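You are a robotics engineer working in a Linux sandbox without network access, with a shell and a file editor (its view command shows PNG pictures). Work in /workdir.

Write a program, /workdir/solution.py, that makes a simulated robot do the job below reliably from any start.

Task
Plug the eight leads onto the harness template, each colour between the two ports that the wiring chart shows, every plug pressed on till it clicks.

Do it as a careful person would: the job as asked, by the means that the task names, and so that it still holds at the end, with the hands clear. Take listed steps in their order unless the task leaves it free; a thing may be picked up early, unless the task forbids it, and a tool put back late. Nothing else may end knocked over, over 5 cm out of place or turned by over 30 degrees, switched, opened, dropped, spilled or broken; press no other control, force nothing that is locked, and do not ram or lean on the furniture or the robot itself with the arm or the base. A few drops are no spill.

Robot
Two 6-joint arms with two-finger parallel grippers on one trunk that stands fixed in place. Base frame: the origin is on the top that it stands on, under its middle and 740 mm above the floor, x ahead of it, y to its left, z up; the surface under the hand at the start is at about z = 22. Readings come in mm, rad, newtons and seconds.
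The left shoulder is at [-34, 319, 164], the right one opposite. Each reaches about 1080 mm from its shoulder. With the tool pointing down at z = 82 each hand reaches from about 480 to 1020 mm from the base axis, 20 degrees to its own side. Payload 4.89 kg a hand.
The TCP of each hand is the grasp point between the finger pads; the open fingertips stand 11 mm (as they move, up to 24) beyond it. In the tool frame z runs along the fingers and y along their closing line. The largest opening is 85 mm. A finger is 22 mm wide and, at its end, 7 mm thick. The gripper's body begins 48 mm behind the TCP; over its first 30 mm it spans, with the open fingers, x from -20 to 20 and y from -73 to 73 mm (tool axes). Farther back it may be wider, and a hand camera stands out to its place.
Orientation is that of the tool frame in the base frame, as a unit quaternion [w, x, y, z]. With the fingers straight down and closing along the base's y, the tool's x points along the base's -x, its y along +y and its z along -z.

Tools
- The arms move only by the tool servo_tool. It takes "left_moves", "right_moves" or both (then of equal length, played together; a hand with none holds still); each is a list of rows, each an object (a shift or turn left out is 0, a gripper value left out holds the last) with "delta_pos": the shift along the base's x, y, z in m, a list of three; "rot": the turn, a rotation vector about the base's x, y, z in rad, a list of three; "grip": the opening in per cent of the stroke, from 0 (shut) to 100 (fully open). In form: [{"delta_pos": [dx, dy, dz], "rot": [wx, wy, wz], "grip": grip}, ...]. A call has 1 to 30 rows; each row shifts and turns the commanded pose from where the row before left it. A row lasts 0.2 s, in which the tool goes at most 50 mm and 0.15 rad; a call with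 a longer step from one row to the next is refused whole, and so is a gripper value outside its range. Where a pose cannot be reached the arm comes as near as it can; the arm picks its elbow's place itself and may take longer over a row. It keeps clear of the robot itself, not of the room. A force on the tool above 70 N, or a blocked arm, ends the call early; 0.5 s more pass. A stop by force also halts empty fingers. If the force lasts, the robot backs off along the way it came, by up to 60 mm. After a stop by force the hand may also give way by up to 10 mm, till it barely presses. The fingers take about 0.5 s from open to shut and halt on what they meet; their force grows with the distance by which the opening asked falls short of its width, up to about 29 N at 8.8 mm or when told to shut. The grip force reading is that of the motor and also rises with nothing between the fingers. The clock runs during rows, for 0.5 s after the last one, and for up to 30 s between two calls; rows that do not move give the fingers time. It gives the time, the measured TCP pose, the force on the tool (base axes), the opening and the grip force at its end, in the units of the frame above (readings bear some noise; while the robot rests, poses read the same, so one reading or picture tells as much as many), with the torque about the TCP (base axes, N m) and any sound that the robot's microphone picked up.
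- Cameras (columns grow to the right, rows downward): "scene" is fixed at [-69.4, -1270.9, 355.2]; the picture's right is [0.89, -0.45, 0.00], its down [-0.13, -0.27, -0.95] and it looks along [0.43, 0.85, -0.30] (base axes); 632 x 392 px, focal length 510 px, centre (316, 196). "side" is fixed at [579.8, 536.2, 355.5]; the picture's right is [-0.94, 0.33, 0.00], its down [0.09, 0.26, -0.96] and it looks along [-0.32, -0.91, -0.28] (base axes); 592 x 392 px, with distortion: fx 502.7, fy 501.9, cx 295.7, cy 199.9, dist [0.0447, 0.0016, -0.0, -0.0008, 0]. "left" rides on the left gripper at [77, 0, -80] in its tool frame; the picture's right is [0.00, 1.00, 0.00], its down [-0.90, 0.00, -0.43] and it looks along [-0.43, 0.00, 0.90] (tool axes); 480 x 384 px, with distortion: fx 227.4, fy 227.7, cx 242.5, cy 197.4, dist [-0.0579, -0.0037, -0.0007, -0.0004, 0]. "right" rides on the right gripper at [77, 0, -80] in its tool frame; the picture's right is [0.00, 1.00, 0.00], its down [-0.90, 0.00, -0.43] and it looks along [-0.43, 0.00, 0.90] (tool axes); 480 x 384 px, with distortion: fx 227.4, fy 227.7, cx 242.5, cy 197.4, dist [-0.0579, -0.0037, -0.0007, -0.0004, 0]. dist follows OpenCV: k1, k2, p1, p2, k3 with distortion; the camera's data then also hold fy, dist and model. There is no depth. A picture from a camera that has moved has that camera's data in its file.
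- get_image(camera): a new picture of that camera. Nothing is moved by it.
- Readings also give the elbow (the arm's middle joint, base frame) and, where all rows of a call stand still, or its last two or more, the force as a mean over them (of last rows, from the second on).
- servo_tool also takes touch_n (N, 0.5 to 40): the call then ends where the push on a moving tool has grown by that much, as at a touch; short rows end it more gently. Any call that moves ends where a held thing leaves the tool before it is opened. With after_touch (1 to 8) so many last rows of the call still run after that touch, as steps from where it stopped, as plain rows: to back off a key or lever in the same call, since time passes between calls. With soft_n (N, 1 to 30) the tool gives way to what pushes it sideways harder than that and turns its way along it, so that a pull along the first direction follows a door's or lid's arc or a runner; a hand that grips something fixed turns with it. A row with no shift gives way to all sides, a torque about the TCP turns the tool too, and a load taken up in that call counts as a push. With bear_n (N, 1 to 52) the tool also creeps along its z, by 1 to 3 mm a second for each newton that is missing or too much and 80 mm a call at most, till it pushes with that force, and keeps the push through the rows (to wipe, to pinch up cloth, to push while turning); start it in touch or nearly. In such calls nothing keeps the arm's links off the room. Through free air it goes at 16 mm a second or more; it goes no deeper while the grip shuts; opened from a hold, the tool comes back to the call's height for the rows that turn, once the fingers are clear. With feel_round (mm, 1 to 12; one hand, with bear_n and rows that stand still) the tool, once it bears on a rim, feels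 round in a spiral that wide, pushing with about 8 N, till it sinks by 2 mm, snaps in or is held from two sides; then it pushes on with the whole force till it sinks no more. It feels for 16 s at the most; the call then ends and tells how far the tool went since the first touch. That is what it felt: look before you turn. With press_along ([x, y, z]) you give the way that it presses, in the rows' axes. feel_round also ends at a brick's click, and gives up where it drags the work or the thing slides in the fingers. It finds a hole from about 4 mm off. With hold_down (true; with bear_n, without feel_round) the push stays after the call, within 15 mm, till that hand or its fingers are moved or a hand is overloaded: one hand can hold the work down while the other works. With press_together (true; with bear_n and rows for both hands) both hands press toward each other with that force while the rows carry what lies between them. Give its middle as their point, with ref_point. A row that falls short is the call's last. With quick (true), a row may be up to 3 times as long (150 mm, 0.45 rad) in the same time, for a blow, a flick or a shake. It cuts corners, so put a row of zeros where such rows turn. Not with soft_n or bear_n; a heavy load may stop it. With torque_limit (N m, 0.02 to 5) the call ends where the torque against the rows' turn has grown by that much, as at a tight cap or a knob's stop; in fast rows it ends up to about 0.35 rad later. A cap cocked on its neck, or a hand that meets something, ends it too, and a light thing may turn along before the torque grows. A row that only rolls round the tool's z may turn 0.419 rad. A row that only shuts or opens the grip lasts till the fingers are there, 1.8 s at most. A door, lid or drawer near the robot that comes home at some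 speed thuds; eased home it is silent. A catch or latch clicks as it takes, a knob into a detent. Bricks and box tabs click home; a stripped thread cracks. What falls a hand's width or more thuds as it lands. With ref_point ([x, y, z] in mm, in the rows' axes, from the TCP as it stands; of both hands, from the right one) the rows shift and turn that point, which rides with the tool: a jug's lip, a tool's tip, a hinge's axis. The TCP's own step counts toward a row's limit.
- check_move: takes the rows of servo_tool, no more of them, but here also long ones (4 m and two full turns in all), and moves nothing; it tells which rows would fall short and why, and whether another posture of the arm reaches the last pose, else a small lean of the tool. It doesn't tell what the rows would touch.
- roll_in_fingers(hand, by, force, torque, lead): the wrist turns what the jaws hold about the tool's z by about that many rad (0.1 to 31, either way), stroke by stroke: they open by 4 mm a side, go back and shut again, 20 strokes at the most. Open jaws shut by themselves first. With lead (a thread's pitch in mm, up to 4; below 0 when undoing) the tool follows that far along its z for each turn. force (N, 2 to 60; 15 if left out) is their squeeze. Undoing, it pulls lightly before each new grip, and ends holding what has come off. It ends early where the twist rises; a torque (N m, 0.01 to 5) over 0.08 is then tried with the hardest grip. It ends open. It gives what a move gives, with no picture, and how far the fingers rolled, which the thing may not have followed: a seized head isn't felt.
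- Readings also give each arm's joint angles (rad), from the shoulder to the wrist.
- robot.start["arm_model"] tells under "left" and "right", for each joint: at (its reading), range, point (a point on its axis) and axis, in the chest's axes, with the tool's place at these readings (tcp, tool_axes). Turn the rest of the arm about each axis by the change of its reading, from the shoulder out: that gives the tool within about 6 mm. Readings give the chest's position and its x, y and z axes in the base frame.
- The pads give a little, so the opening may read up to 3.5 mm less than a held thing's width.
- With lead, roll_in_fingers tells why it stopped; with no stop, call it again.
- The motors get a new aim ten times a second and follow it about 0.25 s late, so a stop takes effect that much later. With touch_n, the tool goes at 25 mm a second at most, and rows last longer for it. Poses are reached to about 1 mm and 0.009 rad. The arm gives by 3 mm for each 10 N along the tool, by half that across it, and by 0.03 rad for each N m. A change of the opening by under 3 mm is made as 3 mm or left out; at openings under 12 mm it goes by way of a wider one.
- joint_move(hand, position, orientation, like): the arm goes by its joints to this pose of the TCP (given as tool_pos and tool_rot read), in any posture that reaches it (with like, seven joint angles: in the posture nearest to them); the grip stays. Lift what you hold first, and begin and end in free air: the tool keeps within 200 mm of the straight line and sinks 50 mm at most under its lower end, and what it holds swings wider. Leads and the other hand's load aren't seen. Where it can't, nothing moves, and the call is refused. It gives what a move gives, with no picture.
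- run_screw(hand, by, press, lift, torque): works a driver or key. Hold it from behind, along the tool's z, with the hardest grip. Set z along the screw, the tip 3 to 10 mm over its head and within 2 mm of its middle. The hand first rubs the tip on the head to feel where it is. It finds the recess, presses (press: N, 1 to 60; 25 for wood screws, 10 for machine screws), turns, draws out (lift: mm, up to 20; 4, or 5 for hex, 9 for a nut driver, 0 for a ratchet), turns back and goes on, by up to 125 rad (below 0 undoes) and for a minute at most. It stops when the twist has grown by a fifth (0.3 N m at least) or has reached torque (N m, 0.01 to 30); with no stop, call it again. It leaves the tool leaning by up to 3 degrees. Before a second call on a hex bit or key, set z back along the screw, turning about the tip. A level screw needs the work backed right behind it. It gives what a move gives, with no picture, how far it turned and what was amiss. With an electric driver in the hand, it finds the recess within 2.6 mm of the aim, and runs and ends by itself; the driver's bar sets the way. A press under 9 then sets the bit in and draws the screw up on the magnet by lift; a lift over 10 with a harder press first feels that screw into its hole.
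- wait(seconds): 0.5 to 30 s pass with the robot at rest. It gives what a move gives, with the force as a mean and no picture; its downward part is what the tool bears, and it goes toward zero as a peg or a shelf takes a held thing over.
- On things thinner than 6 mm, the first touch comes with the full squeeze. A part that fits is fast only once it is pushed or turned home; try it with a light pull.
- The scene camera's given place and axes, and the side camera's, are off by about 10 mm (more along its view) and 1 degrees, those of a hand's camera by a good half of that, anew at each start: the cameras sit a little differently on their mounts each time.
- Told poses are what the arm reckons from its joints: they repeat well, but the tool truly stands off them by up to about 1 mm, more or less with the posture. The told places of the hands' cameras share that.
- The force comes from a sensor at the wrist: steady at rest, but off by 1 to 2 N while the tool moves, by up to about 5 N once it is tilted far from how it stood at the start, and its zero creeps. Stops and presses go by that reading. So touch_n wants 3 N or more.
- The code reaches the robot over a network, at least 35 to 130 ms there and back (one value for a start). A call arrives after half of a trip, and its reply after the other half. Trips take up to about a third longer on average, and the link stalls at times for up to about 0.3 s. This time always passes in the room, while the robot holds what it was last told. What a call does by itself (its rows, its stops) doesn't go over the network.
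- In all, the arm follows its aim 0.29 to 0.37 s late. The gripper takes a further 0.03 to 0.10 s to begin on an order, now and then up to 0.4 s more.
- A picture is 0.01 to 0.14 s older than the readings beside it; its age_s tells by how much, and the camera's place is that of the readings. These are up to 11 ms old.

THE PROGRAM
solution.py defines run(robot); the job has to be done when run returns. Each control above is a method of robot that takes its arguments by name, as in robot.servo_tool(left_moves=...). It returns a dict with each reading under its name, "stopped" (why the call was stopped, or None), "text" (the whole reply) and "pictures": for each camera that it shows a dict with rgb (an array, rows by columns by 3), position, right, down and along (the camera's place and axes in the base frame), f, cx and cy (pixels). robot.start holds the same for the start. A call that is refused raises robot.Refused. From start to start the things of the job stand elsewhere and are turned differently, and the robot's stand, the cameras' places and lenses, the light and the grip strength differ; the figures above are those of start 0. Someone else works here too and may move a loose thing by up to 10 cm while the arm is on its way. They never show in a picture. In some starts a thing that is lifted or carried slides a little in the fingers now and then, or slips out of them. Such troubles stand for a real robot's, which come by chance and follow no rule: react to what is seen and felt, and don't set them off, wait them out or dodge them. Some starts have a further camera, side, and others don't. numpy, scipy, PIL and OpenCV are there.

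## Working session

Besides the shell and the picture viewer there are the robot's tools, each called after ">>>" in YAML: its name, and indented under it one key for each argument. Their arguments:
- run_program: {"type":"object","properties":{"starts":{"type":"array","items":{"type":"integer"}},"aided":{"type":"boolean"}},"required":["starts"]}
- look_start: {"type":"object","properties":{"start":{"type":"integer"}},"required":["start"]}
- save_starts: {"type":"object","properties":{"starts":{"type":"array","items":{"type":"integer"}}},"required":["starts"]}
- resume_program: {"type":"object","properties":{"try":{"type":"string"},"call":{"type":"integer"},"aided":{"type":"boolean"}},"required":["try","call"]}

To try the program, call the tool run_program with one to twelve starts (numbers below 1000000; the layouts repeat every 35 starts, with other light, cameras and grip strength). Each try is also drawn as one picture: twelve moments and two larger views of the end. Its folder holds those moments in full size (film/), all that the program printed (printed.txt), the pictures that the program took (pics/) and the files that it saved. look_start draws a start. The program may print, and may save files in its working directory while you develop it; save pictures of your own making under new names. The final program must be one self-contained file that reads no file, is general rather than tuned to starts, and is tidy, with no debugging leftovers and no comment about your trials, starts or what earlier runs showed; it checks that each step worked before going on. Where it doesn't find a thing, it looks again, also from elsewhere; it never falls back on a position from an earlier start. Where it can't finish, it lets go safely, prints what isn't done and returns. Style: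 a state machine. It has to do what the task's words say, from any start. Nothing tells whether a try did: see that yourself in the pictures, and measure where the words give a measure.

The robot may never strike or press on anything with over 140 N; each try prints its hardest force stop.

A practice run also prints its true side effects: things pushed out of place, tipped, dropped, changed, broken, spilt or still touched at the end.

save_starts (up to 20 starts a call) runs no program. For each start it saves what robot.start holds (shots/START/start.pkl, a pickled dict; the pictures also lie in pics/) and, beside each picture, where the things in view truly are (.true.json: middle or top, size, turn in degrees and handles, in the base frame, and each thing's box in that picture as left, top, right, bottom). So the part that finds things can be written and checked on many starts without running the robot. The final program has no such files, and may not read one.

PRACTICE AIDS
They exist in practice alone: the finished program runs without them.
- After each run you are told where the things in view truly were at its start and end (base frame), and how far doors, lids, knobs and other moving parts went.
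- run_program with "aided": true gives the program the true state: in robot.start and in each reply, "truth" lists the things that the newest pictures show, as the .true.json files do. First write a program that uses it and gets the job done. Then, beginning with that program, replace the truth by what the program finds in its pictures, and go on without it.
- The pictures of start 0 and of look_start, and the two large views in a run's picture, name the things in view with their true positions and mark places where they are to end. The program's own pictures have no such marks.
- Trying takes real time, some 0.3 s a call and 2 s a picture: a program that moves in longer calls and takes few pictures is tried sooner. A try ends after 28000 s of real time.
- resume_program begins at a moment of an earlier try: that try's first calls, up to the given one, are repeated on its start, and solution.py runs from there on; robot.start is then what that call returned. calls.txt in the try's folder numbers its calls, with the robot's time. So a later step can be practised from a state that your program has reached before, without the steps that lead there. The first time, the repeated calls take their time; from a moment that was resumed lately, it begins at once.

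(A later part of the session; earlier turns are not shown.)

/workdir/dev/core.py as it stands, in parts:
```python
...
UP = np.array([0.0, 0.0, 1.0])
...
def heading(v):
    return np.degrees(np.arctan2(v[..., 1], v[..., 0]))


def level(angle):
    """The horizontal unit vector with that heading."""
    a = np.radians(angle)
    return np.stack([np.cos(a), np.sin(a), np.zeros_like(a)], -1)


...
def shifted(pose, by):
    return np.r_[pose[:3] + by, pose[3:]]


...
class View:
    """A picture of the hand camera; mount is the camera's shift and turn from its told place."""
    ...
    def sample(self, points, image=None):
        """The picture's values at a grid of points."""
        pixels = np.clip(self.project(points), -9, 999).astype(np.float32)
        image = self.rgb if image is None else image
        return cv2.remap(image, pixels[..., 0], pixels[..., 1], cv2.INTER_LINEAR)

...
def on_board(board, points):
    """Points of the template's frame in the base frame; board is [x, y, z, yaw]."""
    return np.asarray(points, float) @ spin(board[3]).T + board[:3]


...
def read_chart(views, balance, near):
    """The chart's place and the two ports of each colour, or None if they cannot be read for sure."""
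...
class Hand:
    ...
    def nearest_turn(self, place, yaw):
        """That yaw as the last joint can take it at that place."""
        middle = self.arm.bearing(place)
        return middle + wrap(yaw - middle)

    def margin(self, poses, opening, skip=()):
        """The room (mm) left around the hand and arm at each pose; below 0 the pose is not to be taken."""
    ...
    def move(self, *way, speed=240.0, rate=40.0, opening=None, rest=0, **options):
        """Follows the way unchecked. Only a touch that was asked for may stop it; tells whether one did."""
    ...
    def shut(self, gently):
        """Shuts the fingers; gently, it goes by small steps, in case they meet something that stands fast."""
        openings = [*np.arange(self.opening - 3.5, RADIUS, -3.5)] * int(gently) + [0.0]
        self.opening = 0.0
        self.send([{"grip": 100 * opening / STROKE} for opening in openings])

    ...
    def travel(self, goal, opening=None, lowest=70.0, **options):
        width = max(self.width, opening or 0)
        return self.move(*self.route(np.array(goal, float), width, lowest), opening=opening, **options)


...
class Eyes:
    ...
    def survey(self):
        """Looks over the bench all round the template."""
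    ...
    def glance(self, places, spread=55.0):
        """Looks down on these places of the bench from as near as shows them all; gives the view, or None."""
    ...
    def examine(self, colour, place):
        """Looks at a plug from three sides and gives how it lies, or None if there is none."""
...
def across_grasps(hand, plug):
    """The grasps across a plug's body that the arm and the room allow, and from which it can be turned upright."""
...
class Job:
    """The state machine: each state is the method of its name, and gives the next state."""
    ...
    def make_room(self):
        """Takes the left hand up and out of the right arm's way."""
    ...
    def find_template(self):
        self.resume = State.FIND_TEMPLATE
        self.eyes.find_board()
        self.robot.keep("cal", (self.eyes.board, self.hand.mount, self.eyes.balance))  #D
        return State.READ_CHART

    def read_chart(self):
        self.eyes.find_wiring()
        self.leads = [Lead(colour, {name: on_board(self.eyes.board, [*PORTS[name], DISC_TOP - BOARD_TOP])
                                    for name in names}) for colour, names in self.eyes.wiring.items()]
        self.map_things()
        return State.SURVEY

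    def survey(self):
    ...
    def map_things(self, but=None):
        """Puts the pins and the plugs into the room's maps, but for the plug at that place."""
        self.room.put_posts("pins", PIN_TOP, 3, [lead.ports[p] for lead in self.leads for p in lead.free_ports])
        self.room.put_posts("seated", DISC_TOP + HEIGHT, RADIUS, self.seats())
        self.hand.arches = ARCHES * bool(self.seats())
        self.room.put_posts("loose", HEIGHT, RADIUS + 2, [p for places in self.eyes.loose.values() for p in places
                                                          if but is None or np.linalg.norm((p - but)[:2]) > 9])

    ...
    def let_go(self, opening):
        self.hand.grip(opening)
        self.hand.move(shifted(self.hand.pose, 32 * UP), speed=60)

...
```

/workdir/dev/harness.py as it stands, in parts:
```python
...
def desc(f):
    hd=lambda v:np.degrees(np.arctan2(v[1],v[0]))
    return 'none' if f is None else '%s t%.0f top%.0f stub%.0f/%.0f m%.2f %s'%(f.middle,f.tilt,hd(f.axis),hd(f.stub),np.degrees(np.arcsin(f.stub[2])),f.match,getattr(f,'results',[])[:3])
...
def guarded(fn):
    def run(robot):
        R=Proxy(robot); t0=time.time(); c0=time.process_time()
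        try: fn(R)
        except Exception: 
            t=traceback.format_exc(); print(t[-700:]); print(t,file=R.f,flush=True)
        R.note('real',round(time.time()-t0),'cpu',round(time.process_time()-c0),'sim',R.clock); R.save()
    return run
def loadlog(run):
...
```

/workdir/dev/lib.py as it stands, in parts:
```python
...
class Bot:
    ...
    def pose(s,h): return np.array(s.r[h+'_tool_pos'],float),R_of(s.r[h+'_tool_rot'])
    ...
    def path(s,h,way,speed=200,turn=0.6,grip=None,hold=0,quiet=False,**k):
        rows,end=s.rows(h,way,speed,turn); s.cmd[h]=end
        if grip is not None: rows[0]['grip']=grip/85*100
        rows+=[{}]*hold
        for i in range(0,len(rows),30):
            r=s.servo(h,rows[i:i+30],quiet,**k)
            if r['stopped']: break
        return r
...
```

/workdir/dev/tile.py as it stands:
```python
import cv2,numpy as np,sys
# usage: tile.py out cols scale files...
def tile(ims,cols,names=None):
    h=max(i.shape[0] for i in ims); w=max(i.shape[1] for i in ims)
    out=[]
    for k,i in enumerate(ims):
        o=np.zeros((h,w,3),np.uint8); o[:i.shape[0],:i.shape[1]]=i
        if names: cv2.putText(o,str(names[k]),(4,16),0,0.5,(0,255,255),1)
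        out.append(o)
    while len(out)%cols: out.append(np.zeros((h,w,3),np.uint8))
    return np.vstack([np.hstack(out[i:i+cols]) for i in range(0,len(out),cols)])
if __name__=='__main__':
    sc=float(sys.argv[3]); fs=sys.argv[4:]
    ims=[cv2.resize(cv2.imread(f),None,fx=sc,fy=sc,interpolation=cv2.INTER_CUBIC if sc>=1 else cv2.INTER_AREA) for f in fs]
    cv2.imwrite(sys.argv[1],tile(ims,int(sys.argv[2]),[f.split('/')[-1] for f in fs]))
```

>>> run_program:
  starts: [76]
  aided: true

```text
start 76: the program ran to its end; ended at 58 s after 42 calls; force stops 0; side effects: none; picture: runs/028_start76/film.png
truly, at the start (base frame, mm): white lead middle [208.0, -166.0, 6.0]; white plug middle [143.0, -220.0, 10.0], turned 70.0 degrees; white plug middle [293.0, -165.0, 10.0], turned 150.0 degrees; yellow lead middle [283.0, -786.0, 6.0]; yellow plug middle [169.0, -782.0, 10.0], turned 24.0 degrees; yellow plug middle [365.0, -790.0, 8.0], turned -31.0 degrees; blue lead middle [324.0, -555.0, 4.0]; blue plug middle [179.0, -570.0, 10.0], turned 30.0 degrees; blue plug middle [460.0, -607.0, 10.0], turned 136.0 degrees; green lead middle [226.0, -690.0, 5.0]; green plug middle [116.0, -743.0, 10.0], turned 51.0 degrees; green plug middle [346.0, -683.0, 10.0], turned 159.0 degrees; purple lead middle [404.0, 9.0, 7.0]; purple plug middle [317.0, 24.0, 10.0], turned 29.0 degrees; purple plug middle [450.0, -68.0, 10.0], turned 82.0 degrees; orange lead middle [277.0, -651.0, 5.0]
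truly, at the end (base frame, mm): white lead middle [208.0, -166.0, 6.0]; white plug middle [143.0, -220.0, 10.0], turned 70.0 degrees; white plug middle [293.0, -165.0, 10.0], turned 150.0 degrees; yellow lead middle [283.0, -786.0, 6.0]; yellow plug middle [169.0, -782.0, 10.0], turned 24.0 degrees; yellow plug middle [365.0, -790.0, 8.0], turned -31.0 degrees; blue lead middle [324.0, -555.0, 4.0]; blue plug middle [179.0, -570.0, 10.0], turned 30.0 degrees; blue plug middle [460.0, -607.0, 10.0], turned 136.0 degrees; green lead middle [226.0, -690.0, 5.0]; green plug middle [116.0, -743.0, 10.0], turned 51.0 degrees; green plug middle [346.0, -683.0, 10.0], turned 159.0 degrees; purple lead middle [404.0, 9.0, 7.0]; purple plug middle [317.0, 24.0, 10.0], turned 29.0 degrees; purple plug middle [450.0, -68.0, 10.0], turned 82.0 degrees; orange lead middle [277.0, -651.0, 5.0]
calls 33 [ 372.5 -386.    23.2   -0.1] [array([ 177.3, -570.1,   11. ])]
70 -52 [ 249.4 -577.    36.5   70.   -52. ] 4.390403508956103
pic 35
70 -52 [ 284.4 -577.    36.5   70.   -52. ] 5.795217861577498
pic 37
45 -52 [ 237.5 -575.7   36.5   45.   -52. ] 12.732156224525243
pic 39
60 -52 [ 328.6 -576.6   36.5   60.   -52. ] 0.75
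60 -46 [ 328.  -577.5   22.9   60.   -46. ] -0.75
60 -58 [ 328.4 -576.9   50.    60.   -58. ] 7.291486277234282
pic 41
```

```bash
cd /workdir/dev; python - <<'EOF'
import cv2,numpy as np
from harness import loadlog
from tile import tile
L,P=loadlog('../runs/028_start76')
ims=[]
for n in (35,37,39,41):
    im=P[n]['rgb'][:,:,::-1].astype(np.float32)[110:300,90:390]
    im=np.clip((im/255)**0.55*255,0,255).astype(np.uint8)
    ims.append(cv2.resize(im,None,fx=2.6,fy=2.6,interpolation=cv2.INTER_CUBIC))
cv2.imwrite('a.png',tile(ims,2))
EOF
```

```text
(no output)
```

View /workdir/dev/a.png

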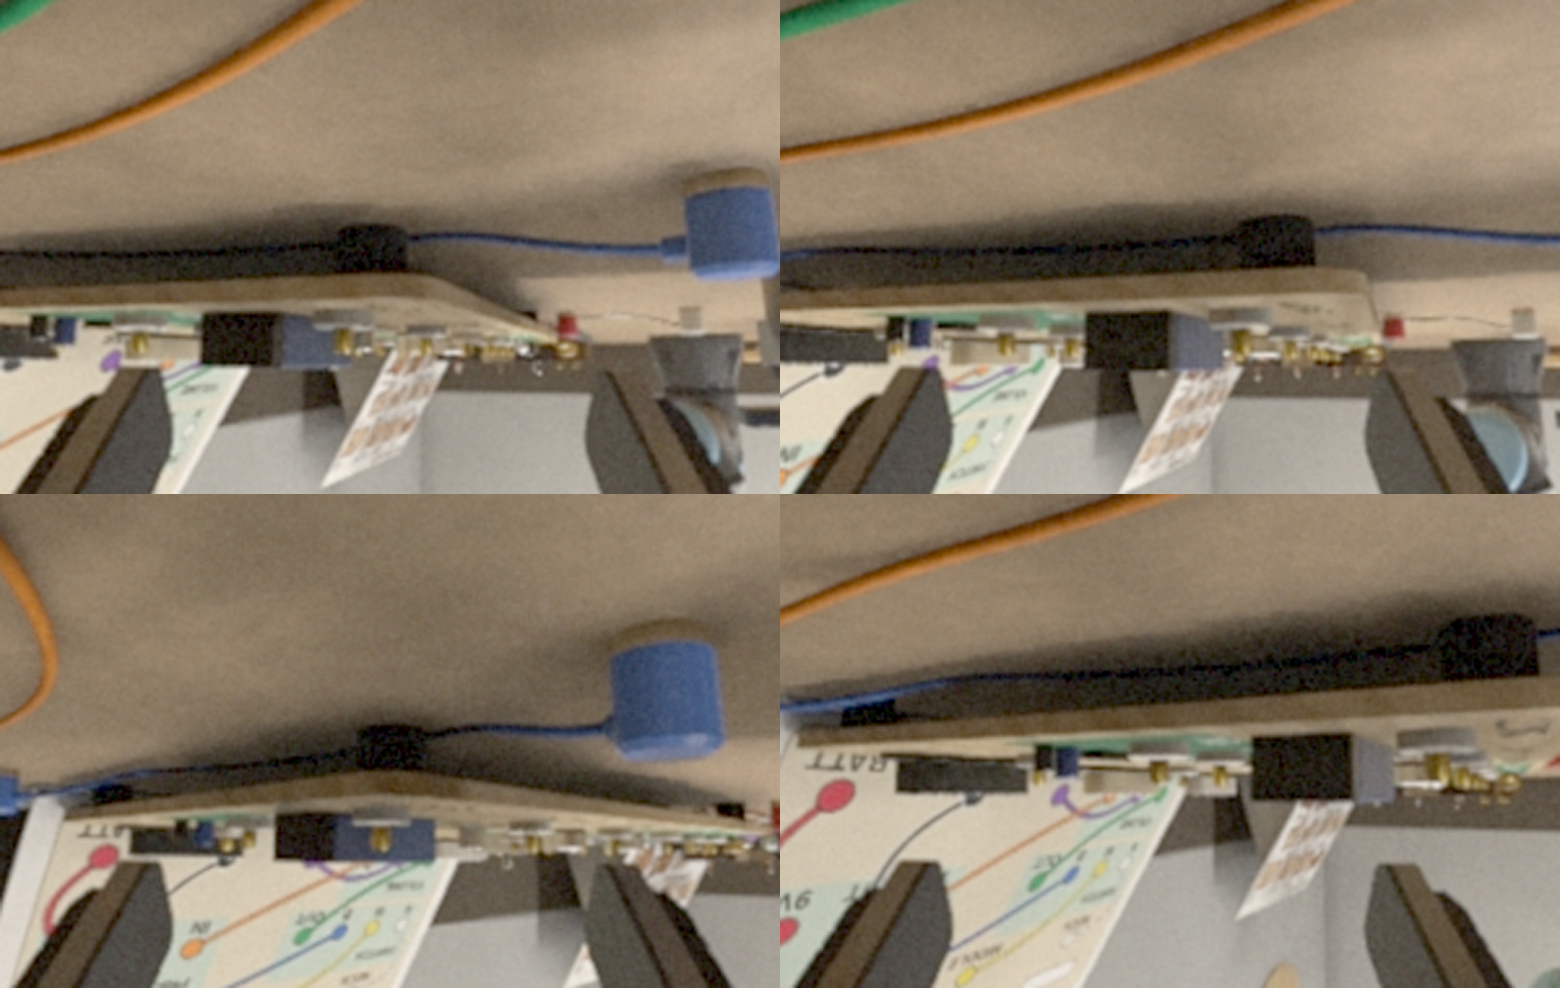

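```bash
cd /workdir/dev; python - <<'EOF'
import cv2,numpy as np
from core import *
from harness import loadlog
from tile import tile
L,P=loadlog('../runs/028_start76')
board,mount,bal=[e for e in L if e[0]=='cal'][0][2]
print(board)
ims=[]
for n in (35,37,41):
    v=View(P[n],mount)
    # rectify on plane y=-186 (board frame)
    xs,zs=np.meshgrid(np.arange(-150,-30,.15),np.arange(40,-12,-.15))
    pts=on_board(board*[1,1,0,1],np.stack([xs,0*xs-186,zs],-1))
    im=v.sample(pts,v.rgb.astype(np.float32))
    prof=im[:,(xs[0]>-95)&(xs[0]<-45)].mean(1).sum(1); d=np.gradient(gaussian_filter1d(prof,2)); z=zs[:,0]
    sel=(z>8)&(z<28); print(n,v.eye,[(round(z[i],1),round(d[i],1)) for i in range(1,len(z)-1) if sel[i] and abs(d[i])>abs(d[i-1]) and abs(d[i])>abs(d[i+1]) and abs(d[i])>0.8])
    im=np.clip((im[:,:,::-1]/255)**0.5*255,0,255).astype(np.uint8).copy()
    for zz in (0,16,22): cv2.line(im,(0,int((40-zz)/.15)),(60,int((40-zz)/.15)),(0,255,255),1)
    ims.append(im)
for n in (35,37,39,41):
    v=View(P[n],mount)
    xs,ys=np.meshgrid(np.arange(-150,-30,.15),np.arange(-148,-200,-.15))
    im=v.sample(on_board(board*[1,1,0,1],np.stack([xs,ys,0*xs],-1)),v.rgb.astype(np.float32))
    im=np.clip((im[:,:,::-1]/255)**0.5*255,0,255).astype(np.uint8).copy()
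    for cx,cy in ((-113,-168),): cv2.circle(im,(int((cx+150)/.15),int((-148-cy)/.15)),int(9/.15),(0,255,255),1)
    ims.append(im[:ims[0].shape[0]])
cv2.imwrite('a.png',tile(ims,2))
EOF
```

```text
[ 372.5 -386.    23.2   -0.1]
35 [ 202.5 -702.8   36.8] [(np.float64(25.0), np.float32(10.0)), (np.float64(22.6), np.float32(-12.8)), (np.float64(16.9), np.float32(-8.1)), (np.float64(9.9), np.float32(-1.3))]
37 [ 238.2 -702.2   37.6] [(np.float64(25.2), np.float32(10.2)), (np.float64(22.6), np.float32(-14.1)), (np.float64(16.9), np.float32(-9.1)), (np.float64(10.3), np.float32(-1.6)), (np.float64(8.1), np.float32(2.1))]
41 [ 261.3 -690.9   37.4] [(np.float64(25.3), np.float32(9.7)), (np.float64(22.8), np.float32(-13.9)), (np.float64(17.1), np.float32(-10.4)), (np.float64(11.2), np.float32(-1.0)), (np.float64(8.8), np.float32(1.6))]
```

View /workdir/dev/a.png

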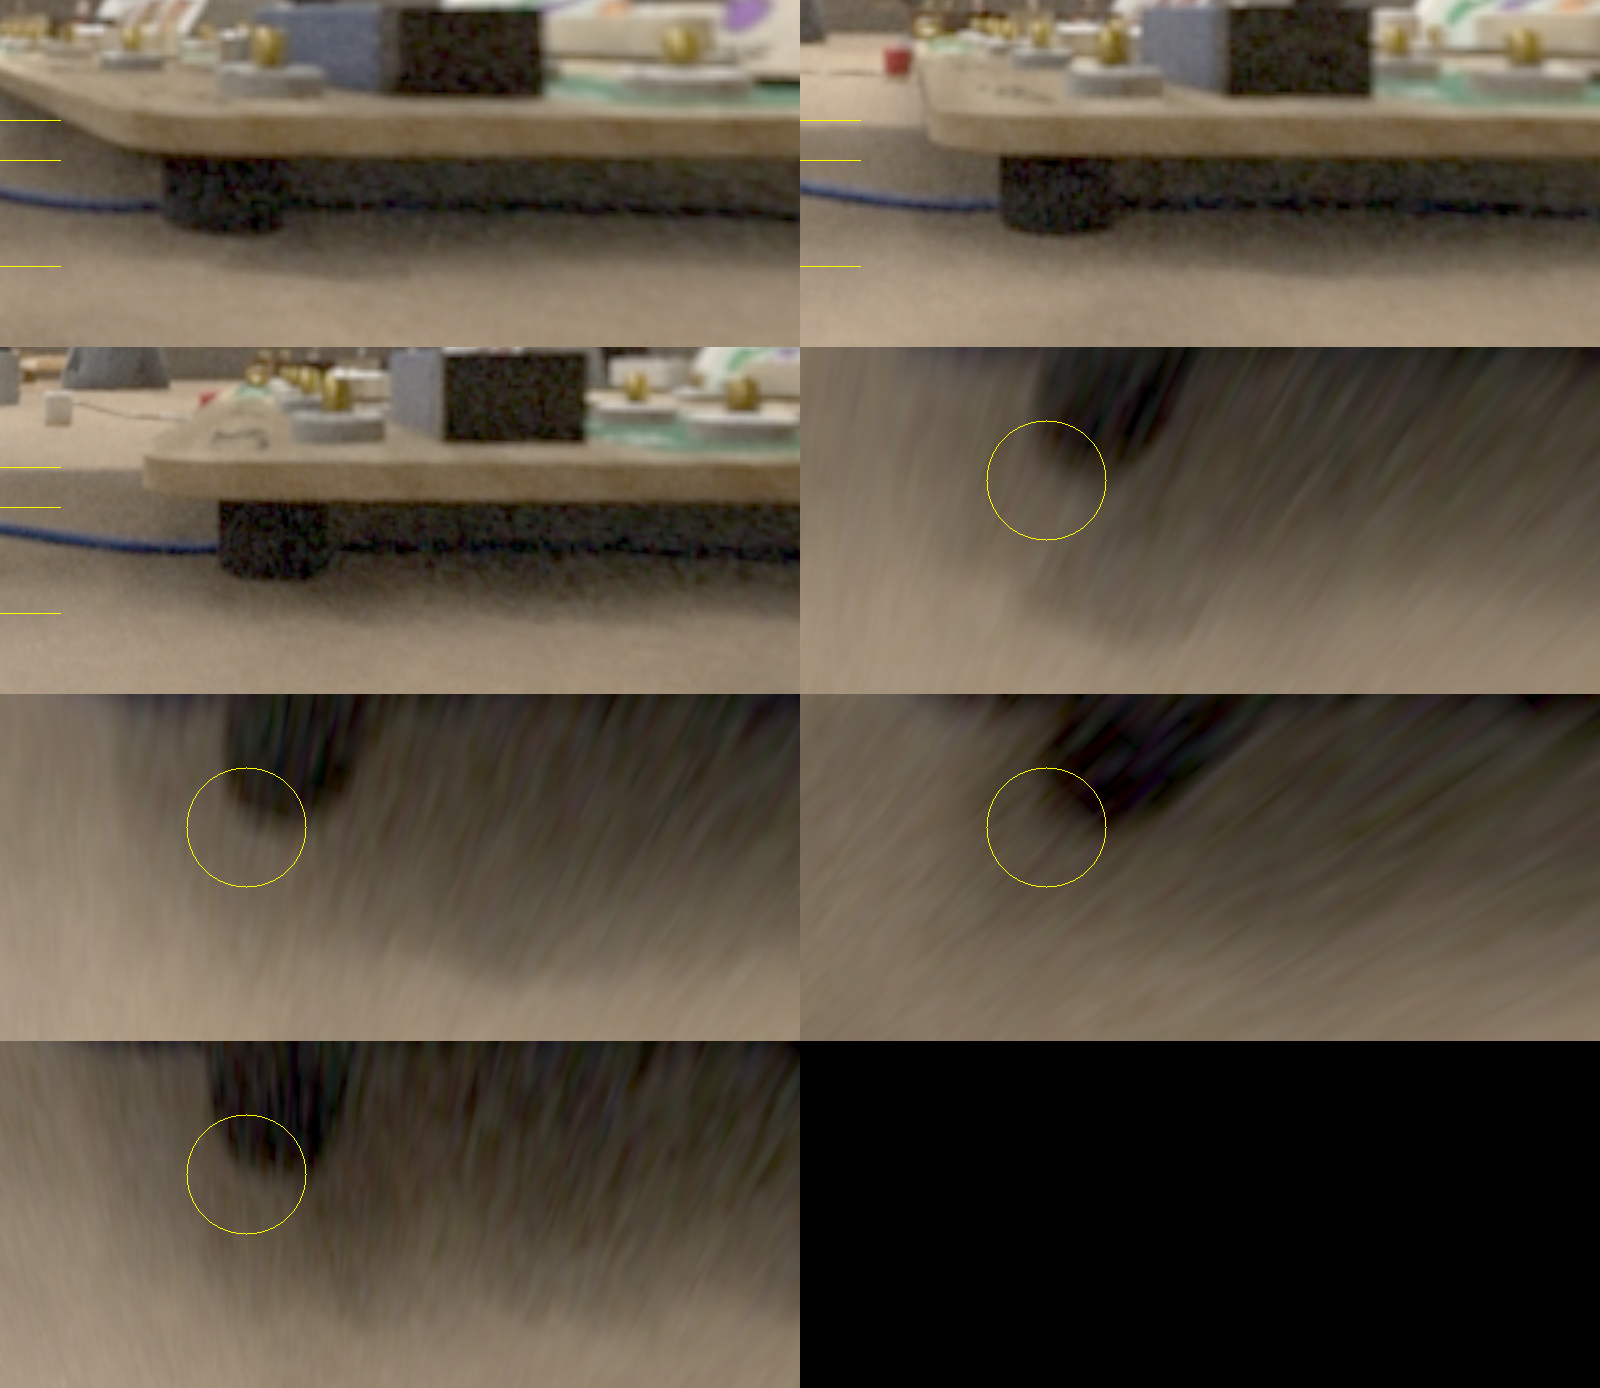

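```bash
cd /workdir/dev; cat > x10.py <<'EOF'
import os; os.environ['OMP_NUM_THREADS']=os.environ['OPENBLAS_NUM_THREADS']='1'
import sys; sys.path.insert(0,'/workdir/dev')
import numpy as np, core, harness
from core import *
def go(R):
    J=Job(R); H,E=J.hand,J.eyes
    J.make_room(); J.find_template(); J.read_chart(); J.survey()
    ps=sorted([np.array(t['middle'] if 'middle' in t else t['centre'],float) for t in R.start['truth'] if t['name']=='blue plug'],key=lambda p:p[0])
    print(R.n,ps,E.loose['blue'])
    foot=on_board(E.board,[-106,-160,0])*[1,1,0]
    A=E.examine('blue',ps[0]); print(harness.desc(A))
    J.map_things(but=A.middle)
    best=None
    for s in (90,-90):
        way=heading(A.stub)+s
        for yaw in (way,way+180):
            yaw=H.nearest_turn(A.middle,yaw)
            poses=[np.r_[A.middle*[1,1,0]+level(way)*d+UP*16.5,yaw,0] for d in (-26,-2)]
            m=H.margin(poses,0).min(); print(way,yaw,m)
            c=abs(yaw-H.pose[3])/100-min(m,10)
            if best is None or c<best[0]: best=c,poses
    poses=best[1]
    H.travel(shifted(poses[0],30*UP),opening=0); H.move(poses[0],poses[1],speed=25,touch_n=6); H.move(shifted(H.pose,30*UP),speed=60)
    A=E.examine('blue',A.middle); print('after',harness.desc(A),R.n)
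    B=E.examine('blue',ps[1]); print(harness.desc(B))
    J.map_things(but=B.middle)
    g=[g for g in across_grasps(H,B) if g.firm][0]; print(g)
    H.travel(shifted(g.pose,35*UP),opening=g.opening,rest=2); H.move(g.pose,speed=25,touch_n=6); H.shut(False); print('held',R.n)
    H.move(shifted(H.pose,UP*30),speed=40)
    d=level(-40.)
    start=H.pose.copy()
    for r in np.arange(220,400,15.):
        t=H.move(np.r_[(foot+d*r)[:2],start[2]+max(r-300,0),start[3:]],speed=25 if r<230 else 12,touch_n=12,rest=2)
        print(r,t,H.pose,H.force,H.width)
        if t: break
    H.move(np.r_[(foot+d*200)[:2],g.pose[2]+2,start[3:]],speed=60); J.let_go(26)
    E.glance([foot+[0,-40,0]]); print('end',R.n)
run=harness.guarded(go)
EOF
cp x10.py ../solution.py
```

```text
(no output)
```

>>> run_program:
  starts: [76,79,77]
  aided: true

```text
start 76: the program ran to its end; ended at 57 s after 41 calls; force stops 0; side effects: none; picture: runs/029_start76/film.png
truly, at the start (base frame, mm): white lead middle [208.0, -166.0, 6.0]; white plug middle [143.0, -220.0, 10.0], turned 70.0 degrees; white plug middle [293.0, -165.0, 10.0], turned 150.0 degrees; yellow lead middle [283.0, -786.0, 6.0]; yellow plug middle [169.0, -782.0, 10.0], turned 24.0 degrees; yellow plug middle [365.0, -790.0, 8.0], turned -31.0 degrees; blue lead middle [324.0, -555.0, 4.0]; blue plug middle [179.0, -570.0, 10.0], turned 30.0 degrees; blue plug middle [460.0, -607.0, 10.0], turned 136.0 degrees; green lead middle [226.0, -690.0, 5.0]; green plug middle [116.0, -743.0, 10.0], turned 51.0 degrees; green plug middle [346.0, -683.0, 10.0], turned 159.0 degrees; purple lead middle [404.0, 9.0, 7.0]; purple plug middle [317.0, 24.0, 10.0], turned 29.0 degrees; purple plug middle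 [450.0, -68.0, 10.0], turned 82.0 degrees; orange lead middle [277.0, -651.0, 5.0]
truly, at the end (base frame, mm): white lead middle [208.0, -166.0, 6.0]; white plug middle [143.0, -220.0, 10.0], turned 70.0 degrees; white plug middle [293.0, -165.0, 10.0], turned 150.0 degrees; yellow lead middle [283.0, -786.0, 6.0]; yellow plug middle [169.0, -782.0, 10.0], turned 24.0 degrees; yellow plug middle [365.0, -790.0, 8.0], turned -31.0 degrees; blue lead middle [324.0, -555.0, 4.0]; blue plug middle [179.0, -570.0, 10.0], turned 30.0 degrees; blue plug middle [460.0, -607.0, 10.0], turned 136.0 degrees; green lead middle [226.0, -690.0, 5.0]; green plug middle [116.0, -743.0, 10.0], turned 51.0 degrees; green plug middle [346.0, -683.0, 10.0], turned 159.0 degrees; purple lead middle [404.0, 9.0, 7.0]; purple plug middle [317.0, 24.0, 10.0], turned 29.0 degrees; purple plug middle [450.0, -68.0, 10.0], turned 82.0 degrees; orange lead middle [277.0, -651.0, 5.0]
33 [array([ 179., -570.,   10.]), array([ 460., -607.,   10.])] [array([ 177.3, -570.9,   11. ])]
[ 177.8 -572.1   12.1] t0 top-45 stub29/-0 m0.91 [(np.float64(142.9363092829242), Plug(middle=array([ 177.8, -572.1,   12.1]), axes=array([[ 0.9, -0.5,  0. ],
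       [ 0.5,  0.9, -0. ],
       [-0. ,  0. ,  1. ]]), match=np.float64(0.9117388664202617))), (np.float64(919.6683642933618), Plug(middle=array([ 178. , -571.5,   15.7]), axes=array([[ 0.9,  0.5, -0. ],
       [ 0.5, -0.9, -0. ],
       [-0. ,  0. , -1. ]]), match=1.0)), (np.float64(418.0373769509971), Plug(middle=array([ 177.9, -571.9,   12.1]), axes=array([[ 0.7,  0.2,  0.7],
       [ 0.7,  0.2, -0.7],
       [-0.2,  1. ,  0. ]]), match=1.0))]
118.88750237258057 -241.11249762741943 -29.525387989438855
118.88750237258057 -61.112497627419415 -29.525387989438855
-61.11249762741943 -61.112497627419415 -50.56634682618957
-61.11249762741943 -241.11249762741943 -42.39693907583626
Traceback (most recent call last):
  File "/workdir/dev/harness.py", line 45, in run
    try: fn(R)
         ~~^^^
  File "solution.py", line 23, in go
    H.travel(shifted(poses[0],30*UP),opening=0); H.move(poses[0],poses[1],speed=25,touch_n=6); H.move(shifted(H.pose,30*UP),speed=60)
                                                 ~~~~~~^^^^^^^^^^^^^^^^^^^^^^^^^^^^^^^^^^^^^^
  File "/workdir/dev/core.py", line 848, in move
    raise Stuck("the arm fell short")
core.Stuck: the arm fell short

start 79: the program ran to its end; ended at 67 s after 42 calls; force stops 0; side effects: none; picture: runs/029_start79/film.png
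truly, at the start (base frame, mm): white lead middle [223.0, -91.0, 6.0]; white plug middle [151.0, -136.0, 10.0], turned 63.0 degrees; white plug middle [307.0, -100.0, 10.0], turned 143.0 degrees; yellow lead middle [270.0, -699.0, 5.0]; yellow plug middle [161.0, -668.0, 10.0], turned 6.0 degrees; yellow plug middle [353.0, -775.0, 10.0], turned 116.0 degrees; blue lead middle [323.0, -541.0, 4.0]; blue plug middle [178.0, -557.0, 10.0], turned 30.0 degrees; blue plug middle [459.0, -594.0, 10.0], turned 135.0 degrees; green lead middle [294.0, -694.0, 6.0]; green plug middle [180.0, -737.0, 10.0], turned 43.0 degrees; green plug middle [416.0, -707.0, 10.0], turned 151.0 degrees; purple lead middle [432.0, -35.0, 6.0]; purple plug middle [340.0, -2.0, 10.0], turned 30.0 degrees; purple plug middle [501.0, -88.0, 7.0], turned 71.0 degrees; orange lead middle [459.0, -680.0, 5.0]
truly, at the end (base frame, mm): white lead middle [223.0, -91.0, 6.0]; white plug middle [151.0, -136.0, 10.0], turned 63.0 degrees; white plug middle [307.0, -100.0, 10.0], turned 143.0 degrees; yellow lead middle [270.0, -699.0, 5.0]; yellow plug middle [161.0, -668.0, 10.0], turned 6.0 degrees; yellow plug middle [353.0, -775.0, 10.0], turned 116.0 degrees; blue lead middle [323.0, -541.0, 4.0]; blue plug middle [178.0, -557.0, 10.0], turned 30.0 degrees; blue plug middle [459.0, -594.0, 10.0], turned 135.0 degrees; green lead middle [294.0, -694.0, 6.0]; green plug middle [180.0, -737.0, 10.0], turned 43.0 degrees; green plug middle [416.0, -707.0, 10.0], turned 151.0 degrees; purple lead middle [432.0, -35.0, 6.0]; purple plug middle [340.0, -2.0, 10.0], turned 30.0 degrees; purple plug middle [501.0, -88.0, 7.0], turned 71.0 degrees; orange lead middle [459.0, -680.0, 5.0]
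33 [array([ 178., -557.,   10.]), array([ 459., -594.,   10.])] [array([ 175.5, -556.4,   11. ])]
[ 176.2 -557.6   12. ] t0 top-50 stub29/-0 m0.90 [(np.float64(155.1915720061093), Plug(middle=array([ 176.2, -557.6,   12. ]), axes=array([[ 0.9, -0.5,  0. ],
       [ 0.5,  0.9, -0. ],
       [-0. ,  0. ,  1. ]]), match=np.float64(0.9042131846060778))), (np.float64(912.642601659964), Plug(middle=array([ 176.3, -557.2,   15.8]), axes=array([[ 0.9,  0.5, -0. ],
       [ 0.5, -0.9, -0. ],
       [-0. ,  0. , -1. ]]), match=1.0)), (np.float64(390.9156102483938), Plug(middle=array([ 176.3, -557.6,   11.7]), axes=array([[ 0.8,  0. ,  0.6],
       [ 0.6,  0. , -0.8],
       [-0.1,  1. ,  0. ]]), match=1.0))]
118.92154036584449 -241.07845963415554 -34.07313018090912
118.92154036584449 -61.078459634155536 -35.881884716487306
-61.07845963415551 -61.07845963415551 -63.542892218203434
-61.07845963415551 -241.07845963415554 -63.542892218203434
Traceback (most recent call last):
  File "/workdir/dev/harness.py", line 45, in run
    try: fn(R)
         ~~^^^
  File "solution.py", line 23, in go
    H.travel(shifted(poses[0],30*UP),opening=0); H.move(poses[0],poses[1],speed=25,touch_n=6); H.move(shifted(H.pose,30*UP),speed=60)
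                                                 ~~~~~~^^^^^^^^^^^^^^^^^^^^^^^^^^^^^^^^^^^^^^
  File "/workdir/dev/core.py", line 848, in move
    raise Stuck("the arm fell short")
core.Stuck: the arm fell short

start 77: the program ran to its end; ended at 64 s after 45 calls; force stops 0; side effects: none; picture: runs/029_start77/film.png
truly, at the start (base frame, mm): white lead middle [240.0, -91.0, 6.0]; white plug middle [156.0, -82.0, 10.0], turned 24.0 degrees; white plug middle [300.0, -151.0, 10.0], turned 104.0 degrees; yellow lead middle [316.0, -765.0, 5.0]; yellow plug middle [204.0, -780.0, 10.0], turned 29.0 degrees; yellow plug middle [422.0, -801.0, 10.0], turned 139.0 degrees; blue lead middle [296.0, -538.0, 4.0]; blue plug middle [152.0, -561.0, 10.0], turned 32.0 degrees; blue plug middle [435.0, -584.0, 10.0], turned 138.0 degrees; green lead middle [431.0, -703.0, 5.0]; green plug middle [310.0, -685.0, 10.0], turned 14.0 degrees; green plug middle [531.0, -773.0, 10.0], turned 122.0 degrees; purple lead middle [366.0, 54.0, 6.0]; purple plug middle [286.0, 16.0, 10.0], turned 64.0 degrees; purple plug middle [447.0, 18.0, 10.0], turned 116.0 degrees; orange lead middle [341.0, -643.0, 5.0]
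truly, at the end (base frame, mm): white lead middle [240.0, -91.0, 6.0]; white plug middle [156.0, -82.0, 10.0], turned 24.0 degrees; white plug middle [300.0, -151.0, 10.0], turned 104.0 degrees; yellow lead middle [316.0, -765.0, 5.0]; yellow plug middle [204.0, -780.0, 10.0], turned 29.0 degrees; yellow plug middle [422.0, -801.0, 10.0], turned 139.0 degrees; blue lead middle [296.0, -538.0, 4.0]; blue plug middle [152.0, -561.0, 10.0], turned 32.0 degrees; blue plug middle [435.0, -584.0, 10.0], turned 138.0 degrees; green lead middle [431.0, -703.0, 5.0]; green plug middle [310.0, -685.0, 10.0], turned 14.0 degrees; green plug middle [531.0, -773.0, 10.0], turned 122.0 degrees; purple lead middle [366.0, 54.0, 6.0]; purple plug middle [286.0, 16.0, 10.0], turned 64.0 degrees; purple plug middle [447.0, 18.0, 10.0], turned 116.0 degrees; orange lead middle [341.0, -643.0, 5.0]
37 [array([ 152., -561.,   10.]), array([ 435., -584.,   10.])] [array([ 435.6, -583.2,   11. ]), array([ 149.3, -561.2,   11. ])]
[ 150.  -563.2   12.2] t1 top-54 stub32/-0 m0.91 [(np.float64(153.6019237790403), Plug(middle=array([ 150. , -563.2,   12.2]), axes=array([[ 0.8, -0.5,  0. ],
       [ 0.5,  0.8, -0. ],
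       [-0. ,  0. ,  1. ]]), match=np.float64(0.9062112118388107))), (np.float64(866.1483287141806), Plug(middle=array([ 150.1, -563. ,   15.4]), axes=array([[ 0.9,  0.5, -0. ],
       [ 0.5, -0.9, -0. ],
       [-0. ,  0. , -1. ]]), match=1.0)), (np.float64(390.4635289910516), Plug(middle=array([ 149.9, -563.1,   12.2]), axes=array([[ 0.7,  0.1,  0.7],
       [ 0.7,  0.1, -0.7],
       [-0.1,  1. , -0. ]]), match=1.0))]
122.34826605674286 -237.65173394325714 -36.378019515290276
122.34826605674286 -57.65173394325714 -37.29214292428651
-57.65173394325714 -57.65173394325714 -89.03645037107998
-57.65173394325714 -237.65173394325714 -89.03645037107998
Traceback (most recent call last):
  File "/workdir/dev/harness.py", line 45, in run
    try: fn(R)
         ~~^^^
  File "solution.py", line 23, in go
    H.travel(shifted(poses[0],30*UP),opening=0); H.move(poses[0],poses[1],speed=25,touch_n=6); H.move(shifted(H.pose,30*UP),speed=60)
                                                 ~~~~~~^^^^^^^^^^^^^^^^^^^^^^^^^^^^^^^^^^^^^^
  File "/workdir/dev/core.py", line 848, in move
    raise Stuck("the arm fell short")
core.Stuck: the arm fell short
```

```bash
cd /workdir/dev; python - <<'EOF'
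s=open('x10.py').read()
s=s.replace("key=lambda p:p[0])","key=lambda p:-p[0])").replace("harness.desc(A)","D(A)").replace("harness.desc(B)","D(B)").replace("def go(R):","D=lambda f:harness.desc(f)[:70]\ndef go(R):")
s=s.replace("    poses=best[1]\n","    poses=best[1]; assert H.margin(poses,0).min()>0\n")
s=s.replace("d=level(-40.)","d=level(-115.)")
s=s.replace("""    start=H.pose.copy()
""","""    start=H.pose.copy(); start[3]=H.nearest_turn(foot+d*300,-60)
    H.move(shifted(H.pose,level(-100.)*60),speed=40)
    assert H.margin([np.r_[(foot+d*r)[:2],start[2]+max(r-300,0),start[3:]] for r in (200,300,400)],26,skip=('loose',)).min()>0
""")
s=s.replace("np.arange(220,400,15.)","np.arange(180,400,15.)").replace("if r<230","if r<190").replace("g.pose[2]+2","g.pose[2]+4").replace("print(g)","print(g.pose)")
open('x10.py','w').write(s)
EOF
cp x10.py ../solution.py
```

```text
(no output)
```

>>> run_program:
  starts: [76,79,77]
  aided: true

```text
start 76: the program ran to its end; ended at 109 s after 71 calls; force stops 0; side effects: none; picture: runs/030_start76/film.png
truly, at the start (base frame, mm): white lead middle [208.0, -166.0, 6.0]; white plug middle [143.0, -220.0, 10.0], turned 70.0 degrees; white plug middle [293.0, -165.0, 10.0], turned 150.0 degrees; yellow lead middle [283.0, -786.0, 6.0]; yellow plug middle [169.0, -782.0, 10.0], turned 24.0 degrees; yellow plug middle [365.0, -790.0, 8.0], turned -31.0 degrees; blue lead middle [324.0, -555.0, 4.0]; blue plug middle [179.0, -570.0, 10.0], turned 30.0 degrees; blue plug middle [460.0, -607.0, 10.0], turned 136.0 degrees; green lead middle [226.0, -690.0, 5.0]; green plug middle [116.0, -743.0, 10.0], turned 51.0 degrees; green plug middle [346.0, -683.0, 10.0], turned 159.0 degrees; purple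 lead middle [404.0, 9.0, 7.0]; purple plug middle [317.0, 24.0, 10.0], turned 29.0 degrees; purple plug middle [450.0, -68.0, 10.0], turned 82.0 degrees; orange lead middle [277.0, -651.0, 5.0]
truly, at the end (base frame, mm): white lead middle [208.0, -166.0, 6.0]; white plug middle [143.0, -220.0, 10.0], turned 70.0 degrees; white plug middle [293.0, -165.0, 10.0], turned 150.0 degrees; yellow lead middle [283.0, -786.0, 6.0]; yellow plug middle [169.0, -782.0, 10.0], turned 24.0 degrees; yellow plug middle [365.0, -790.0, 8.0], turned -31.0 degrees; blue lead middle [225.0, -618.0, 6.0]; blue plug middle [187.0, -734.0, 10.0], turned -22.0 degrees; blue plug middle [283.0, -576.0, 10.0], turned 105.0 degrees; green lead middle [226.0, -690.0, 5.0]; green plug middle [116.0, -743.0, 10.0], turned 51.0 degrees; green plug middle [346.0, -683.0, 10.0], turned 159.0 degrees; purple lead middle [404.0, 9.0, 7.0]; purple plug middle [317.0, 24.0, 10.0], turned 29.0 degrees; purple plug middle [450.0, -68.0, 10.0], turned 82.0 degrees; orange lead middle [277.0, -651.0, 5.0]
33 [array([ 460., -607.,   10.]), array([ 179., -570.,   10.])] [array([ 177.1, -569.9,   11. ])]
[ 463.6 -609.6   12.6] t1 top-27 stub136/1 m0.90 [(np.float64(161.0698
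226.2189735234218 -133.7810264765782 3.75
226.2189735234218 46.21897352342185 3.75
46.218973523421795 46.218973523421795 23.25
46.218973523421795 -133.7810264765782 20.184297077758306
after [ 474.3 -595.9   13. ] t1 top-80 stub154/0 m0.91 [(np.float64(150.9583 48
[ 177.4 -572.3   12.5] t1 top-66 stub29/0 m0.91 [(np.float64(146.51678
[ 169.2 -573.6   11.1    8.8   35.2]
held 57
180.0 False [ 190.3 -709.1   40.8  -60.    35.4] [-1.1  1.9 -0.7] 16.0
195.0 False [ 184.5 -721.7   41.5  -60.    35.4] [-1.3  2.1 -0.7] 16.0
210.0 False [ 177.5 -736.5   41.5  -60.    34.7] [-1.5  2.  -0.4] 16.0
225.0 False [ 171.1 -749.3   40.9  -59.9   35.2] [-0.5  5.4 -1.1] 16.0
240.0 False [ 165.6 -758.6   39.5  -59.9   36.1] [ 2.3 15.8 -1.9] 16.0
255.0 True [ 164.2 -759.9   38.2  -59.8   36.8] [ 0.6 11.8 -1.9] 16.0
end 71

start 79: the program ran to its end; ended at 112 s after 70 calls; force stops 0; side effects: none; picture: runs/030_start79/film.png
truly, at the start (base frame, mm): white lead middle [223.0, -91.0, 6.0]; white plug middle [151.0, -136.0, 10.0], turned 63.0 degrees; white plug middle [307.0, -100.0, 10.0], turned 143.0 degrees; yellow lead middle [270.0, -699.0, 5.0]; yellow plug middle [161.0, -668.0, 10.0], turned 6.0 degrees; yellow plug middle [353.0, -775.0, 10.0], turned 116.0 degrees; blue lead middle [323.0, -541.0, 4.0]; blue plug middle [178.0, -557.0, 10.0], turned 30.0 degrees; blue plug middle [459.0, -594.0, 10.0], turned 135.0 degrees; green lead middle [294.0, -694.0, 6.0]; green plug middle [180.0, -737.0, 10.0], turned 43.0 degrees; green plug middle [416.0, -707.0, 10.0], turned 151.0 degrees; purple lead middle [432.0, -35.0, 6.0]; purple plug middle [340.0, -2.0, 10.0], turned 30.0 degrees; purple plug middle [501.0, -88.0, 7.0], turned 71.0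 degrees; orange lead middle [459.0, -680.0, 5.0]
truly, at the end (base frame, mm): white lead middle [223.0, -91.0, 6.0]; white plug middle [151.0, -136.0, 10.0], turned 63.0 degrees; white plug middle [307.0, -100.0, 10.0], turned 143.0 degrees; yellow lead middle [270.0, -699.0, 5.0]; yellow plug middle [161.0, -668.0, 10.0], turned 6.0 degrees; yellow plug middle [353.0, -775.0, 10.0], turned 116.0 degrees; blue lead middle [226.0, -624.0, 8.0]; blue plug middle [197.0, -743.0, 10.0], turned -17.0 degrees; blue plug middle [284.0, -576.0, 10.0], turned 105.0 degrees; green lead middle [295.0, -692.0, 6.0]; green plug middle [181.0, -735.0, 10.0], turned 44.0 degrees; green plug middle [416.0, -707.0, 10.0], turned 151.0 degrees; purple lead middle [432.0, -35.0, 6.0]; purple plug middle [340.0, -2.0, 10.0], turned 30.0 degrees; purple plug middle [501.0, -88.0, 7.0], turned 71.0 degrees; orange lead middle [459.0, -680.0, 5.0]
33 [array([ 459., -594.,   10.]), array([ 178., -557.,   10.])] [array([ 175.6, -556. ,   11. ])]
[ 461.8 -595.    12.1] t0 top-63 stub136/0 m0.91 [(np.float64(147.9319
225.55634114004167 -134.44365885995836 -0.75
225.55634114004167 45.55634114004175 -0.75
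45.55634114004167 45.55634114004164 11.25
45.55634114004167 -134.44365885995836 11.25
after [ 474.  -581.5   12.8] t0 top134 stub153/-0 m0.86 [(np.float64(239.208 48
[ 176.2 -557.7   12.3] t0 top-57 stub29/-0 m0.91 [(np.float64(154.3770
[ 168.  -559.    10.9    9.    35.2]
held 57
180.0 False [ 189.5 -708.1   40.6  -60.1   35.2] [-2.1  0.4 -1.1] 16.1
195.0 False [ 183.4 -721.1   40.4  -60.1   35.2] [-2.2  0.4 -1.3] 16.1
210.0 False [ 177.5 -735.    41.8  -60.1   35.3] [-1.8  0.5 -1.3] 16.1
225.0 False [ 170.1 -748.1   40.   -60.    35.4] [-1.1  3.6 -1.5] 16.1
240.0 True [ 167.  -752.9   38.4  -59.4   36.2] [-0.3  8.  -2.2] 16.1
end 70

start 77: the program ran to its end; ended at 59 s after 43 calls; force stops 0; side effects: none; picture: runs/030_start77/film.png
truly, at the start (base frame, mm): white lead middle [240.0, -91.0, 6.0]; white plug middle [156.0, -82.0, 10.0], turned 24.0 degrees; white plug middle [300.0, -151.0, 10.0], turned 104.0 degrees; yellow lead middle [316.0, -765.0, 5.0]; yellow plug middle [204.0, -780.0, 10.0], turned 29.0 degrees; yellow plug middle [422.0, -801.0, 10.0], turned 139.0 degrees; blue lead middle [296.0, -538.0, 4.0]; blue plug middle [152.0, -561.0, 10.0], turned 32.0 degrees; blue plug middle [435.0, -584.0, 10.0], turned 138.0 degrees; green lead middle [431.0, -703.0, 5.0]; green plug middle [310.0, -685.0, 10.0], turned 14.0 degrees; green plug middle [531.0, -773.0, 10.0], turned 122.0 degrees; purple lead middle [366.0, 54.0, 6.0]; purple plug middle [286.0, 16.0, 10.0], turned 64.0 degrees; purple plug middle [447.0, 18.0, 10.0], turned 116.0 degrees; orange lead middle [341.0, -643.0, 5.0]
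truly, at the end (base frame, mm): white lead middle [240.0, -91.0, 6.0]; white plug middle [156.0, -82.0, 10.0], turned 24.0 degrees; white plug middle [300.0, -151.0, 10.0], turned 104.0 degrees; yellow lead middle [316.0, -765.0, 5.0]; yellow plug middle [204.0, -780.0, 10.0], turned 29.0 degrees; yellow plug middle [422.0, -801.0, 10.0], turned 139.0 degrees; blue lead middle [296.0, -538.0, 4.0]; blue plug middle [152.0, -561.0, 10.0], turned 32.0 degrees; blue plug middle [435.0, -584.0, 10.0], turned 138.0 degrees; green lead middle [431.0, -703.0, 5.0]; green plug middle [310.0, -685.0, 10.0], turned 14.0 degrees; green plug middle [531.0, -773.0, 10.0], turned 122.0 degrees; purple lead middle [366.0, 54.0, 6.0]; purple plug middle [286.0, 16.0, 10.0], turned 64.0 degrees; purple plug middle [447.0, 18.0, 10.0], turned 116.0 degrees; orange lead middle [341.0, -643.0, 5.0]
37 [array([ 435., -584.,   10.]), array([ 152., -561.,   10.])] [array([ 434.8, -583.3,   11. ]), array([ 149.2, -561.6,   11. ])]
[ 437.  -586.7   12.7] t1 top-54 stub141/1 m0.92 [(np.float64(139.2902
231.05521938827545 -128.94478061172458 -0.75
231.05521938827545 51.05521938827543 -0.75
51.05521938827545 51.05521938827543 -0.5
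51.05521938827545 -128.94478061172458 -0.5
Traceback (most recent call last):
  File "/workdir/dev/harness.py", line 45, in run
    try: fn(R)
         ~~^^^
  File "solution.py", line 23, in go
    poses=best[1]; assert H.margin(poses,0).min()>0
                          ^^^^^^^^^^^^^^^^^^^^^^^^^
AssertionError
```

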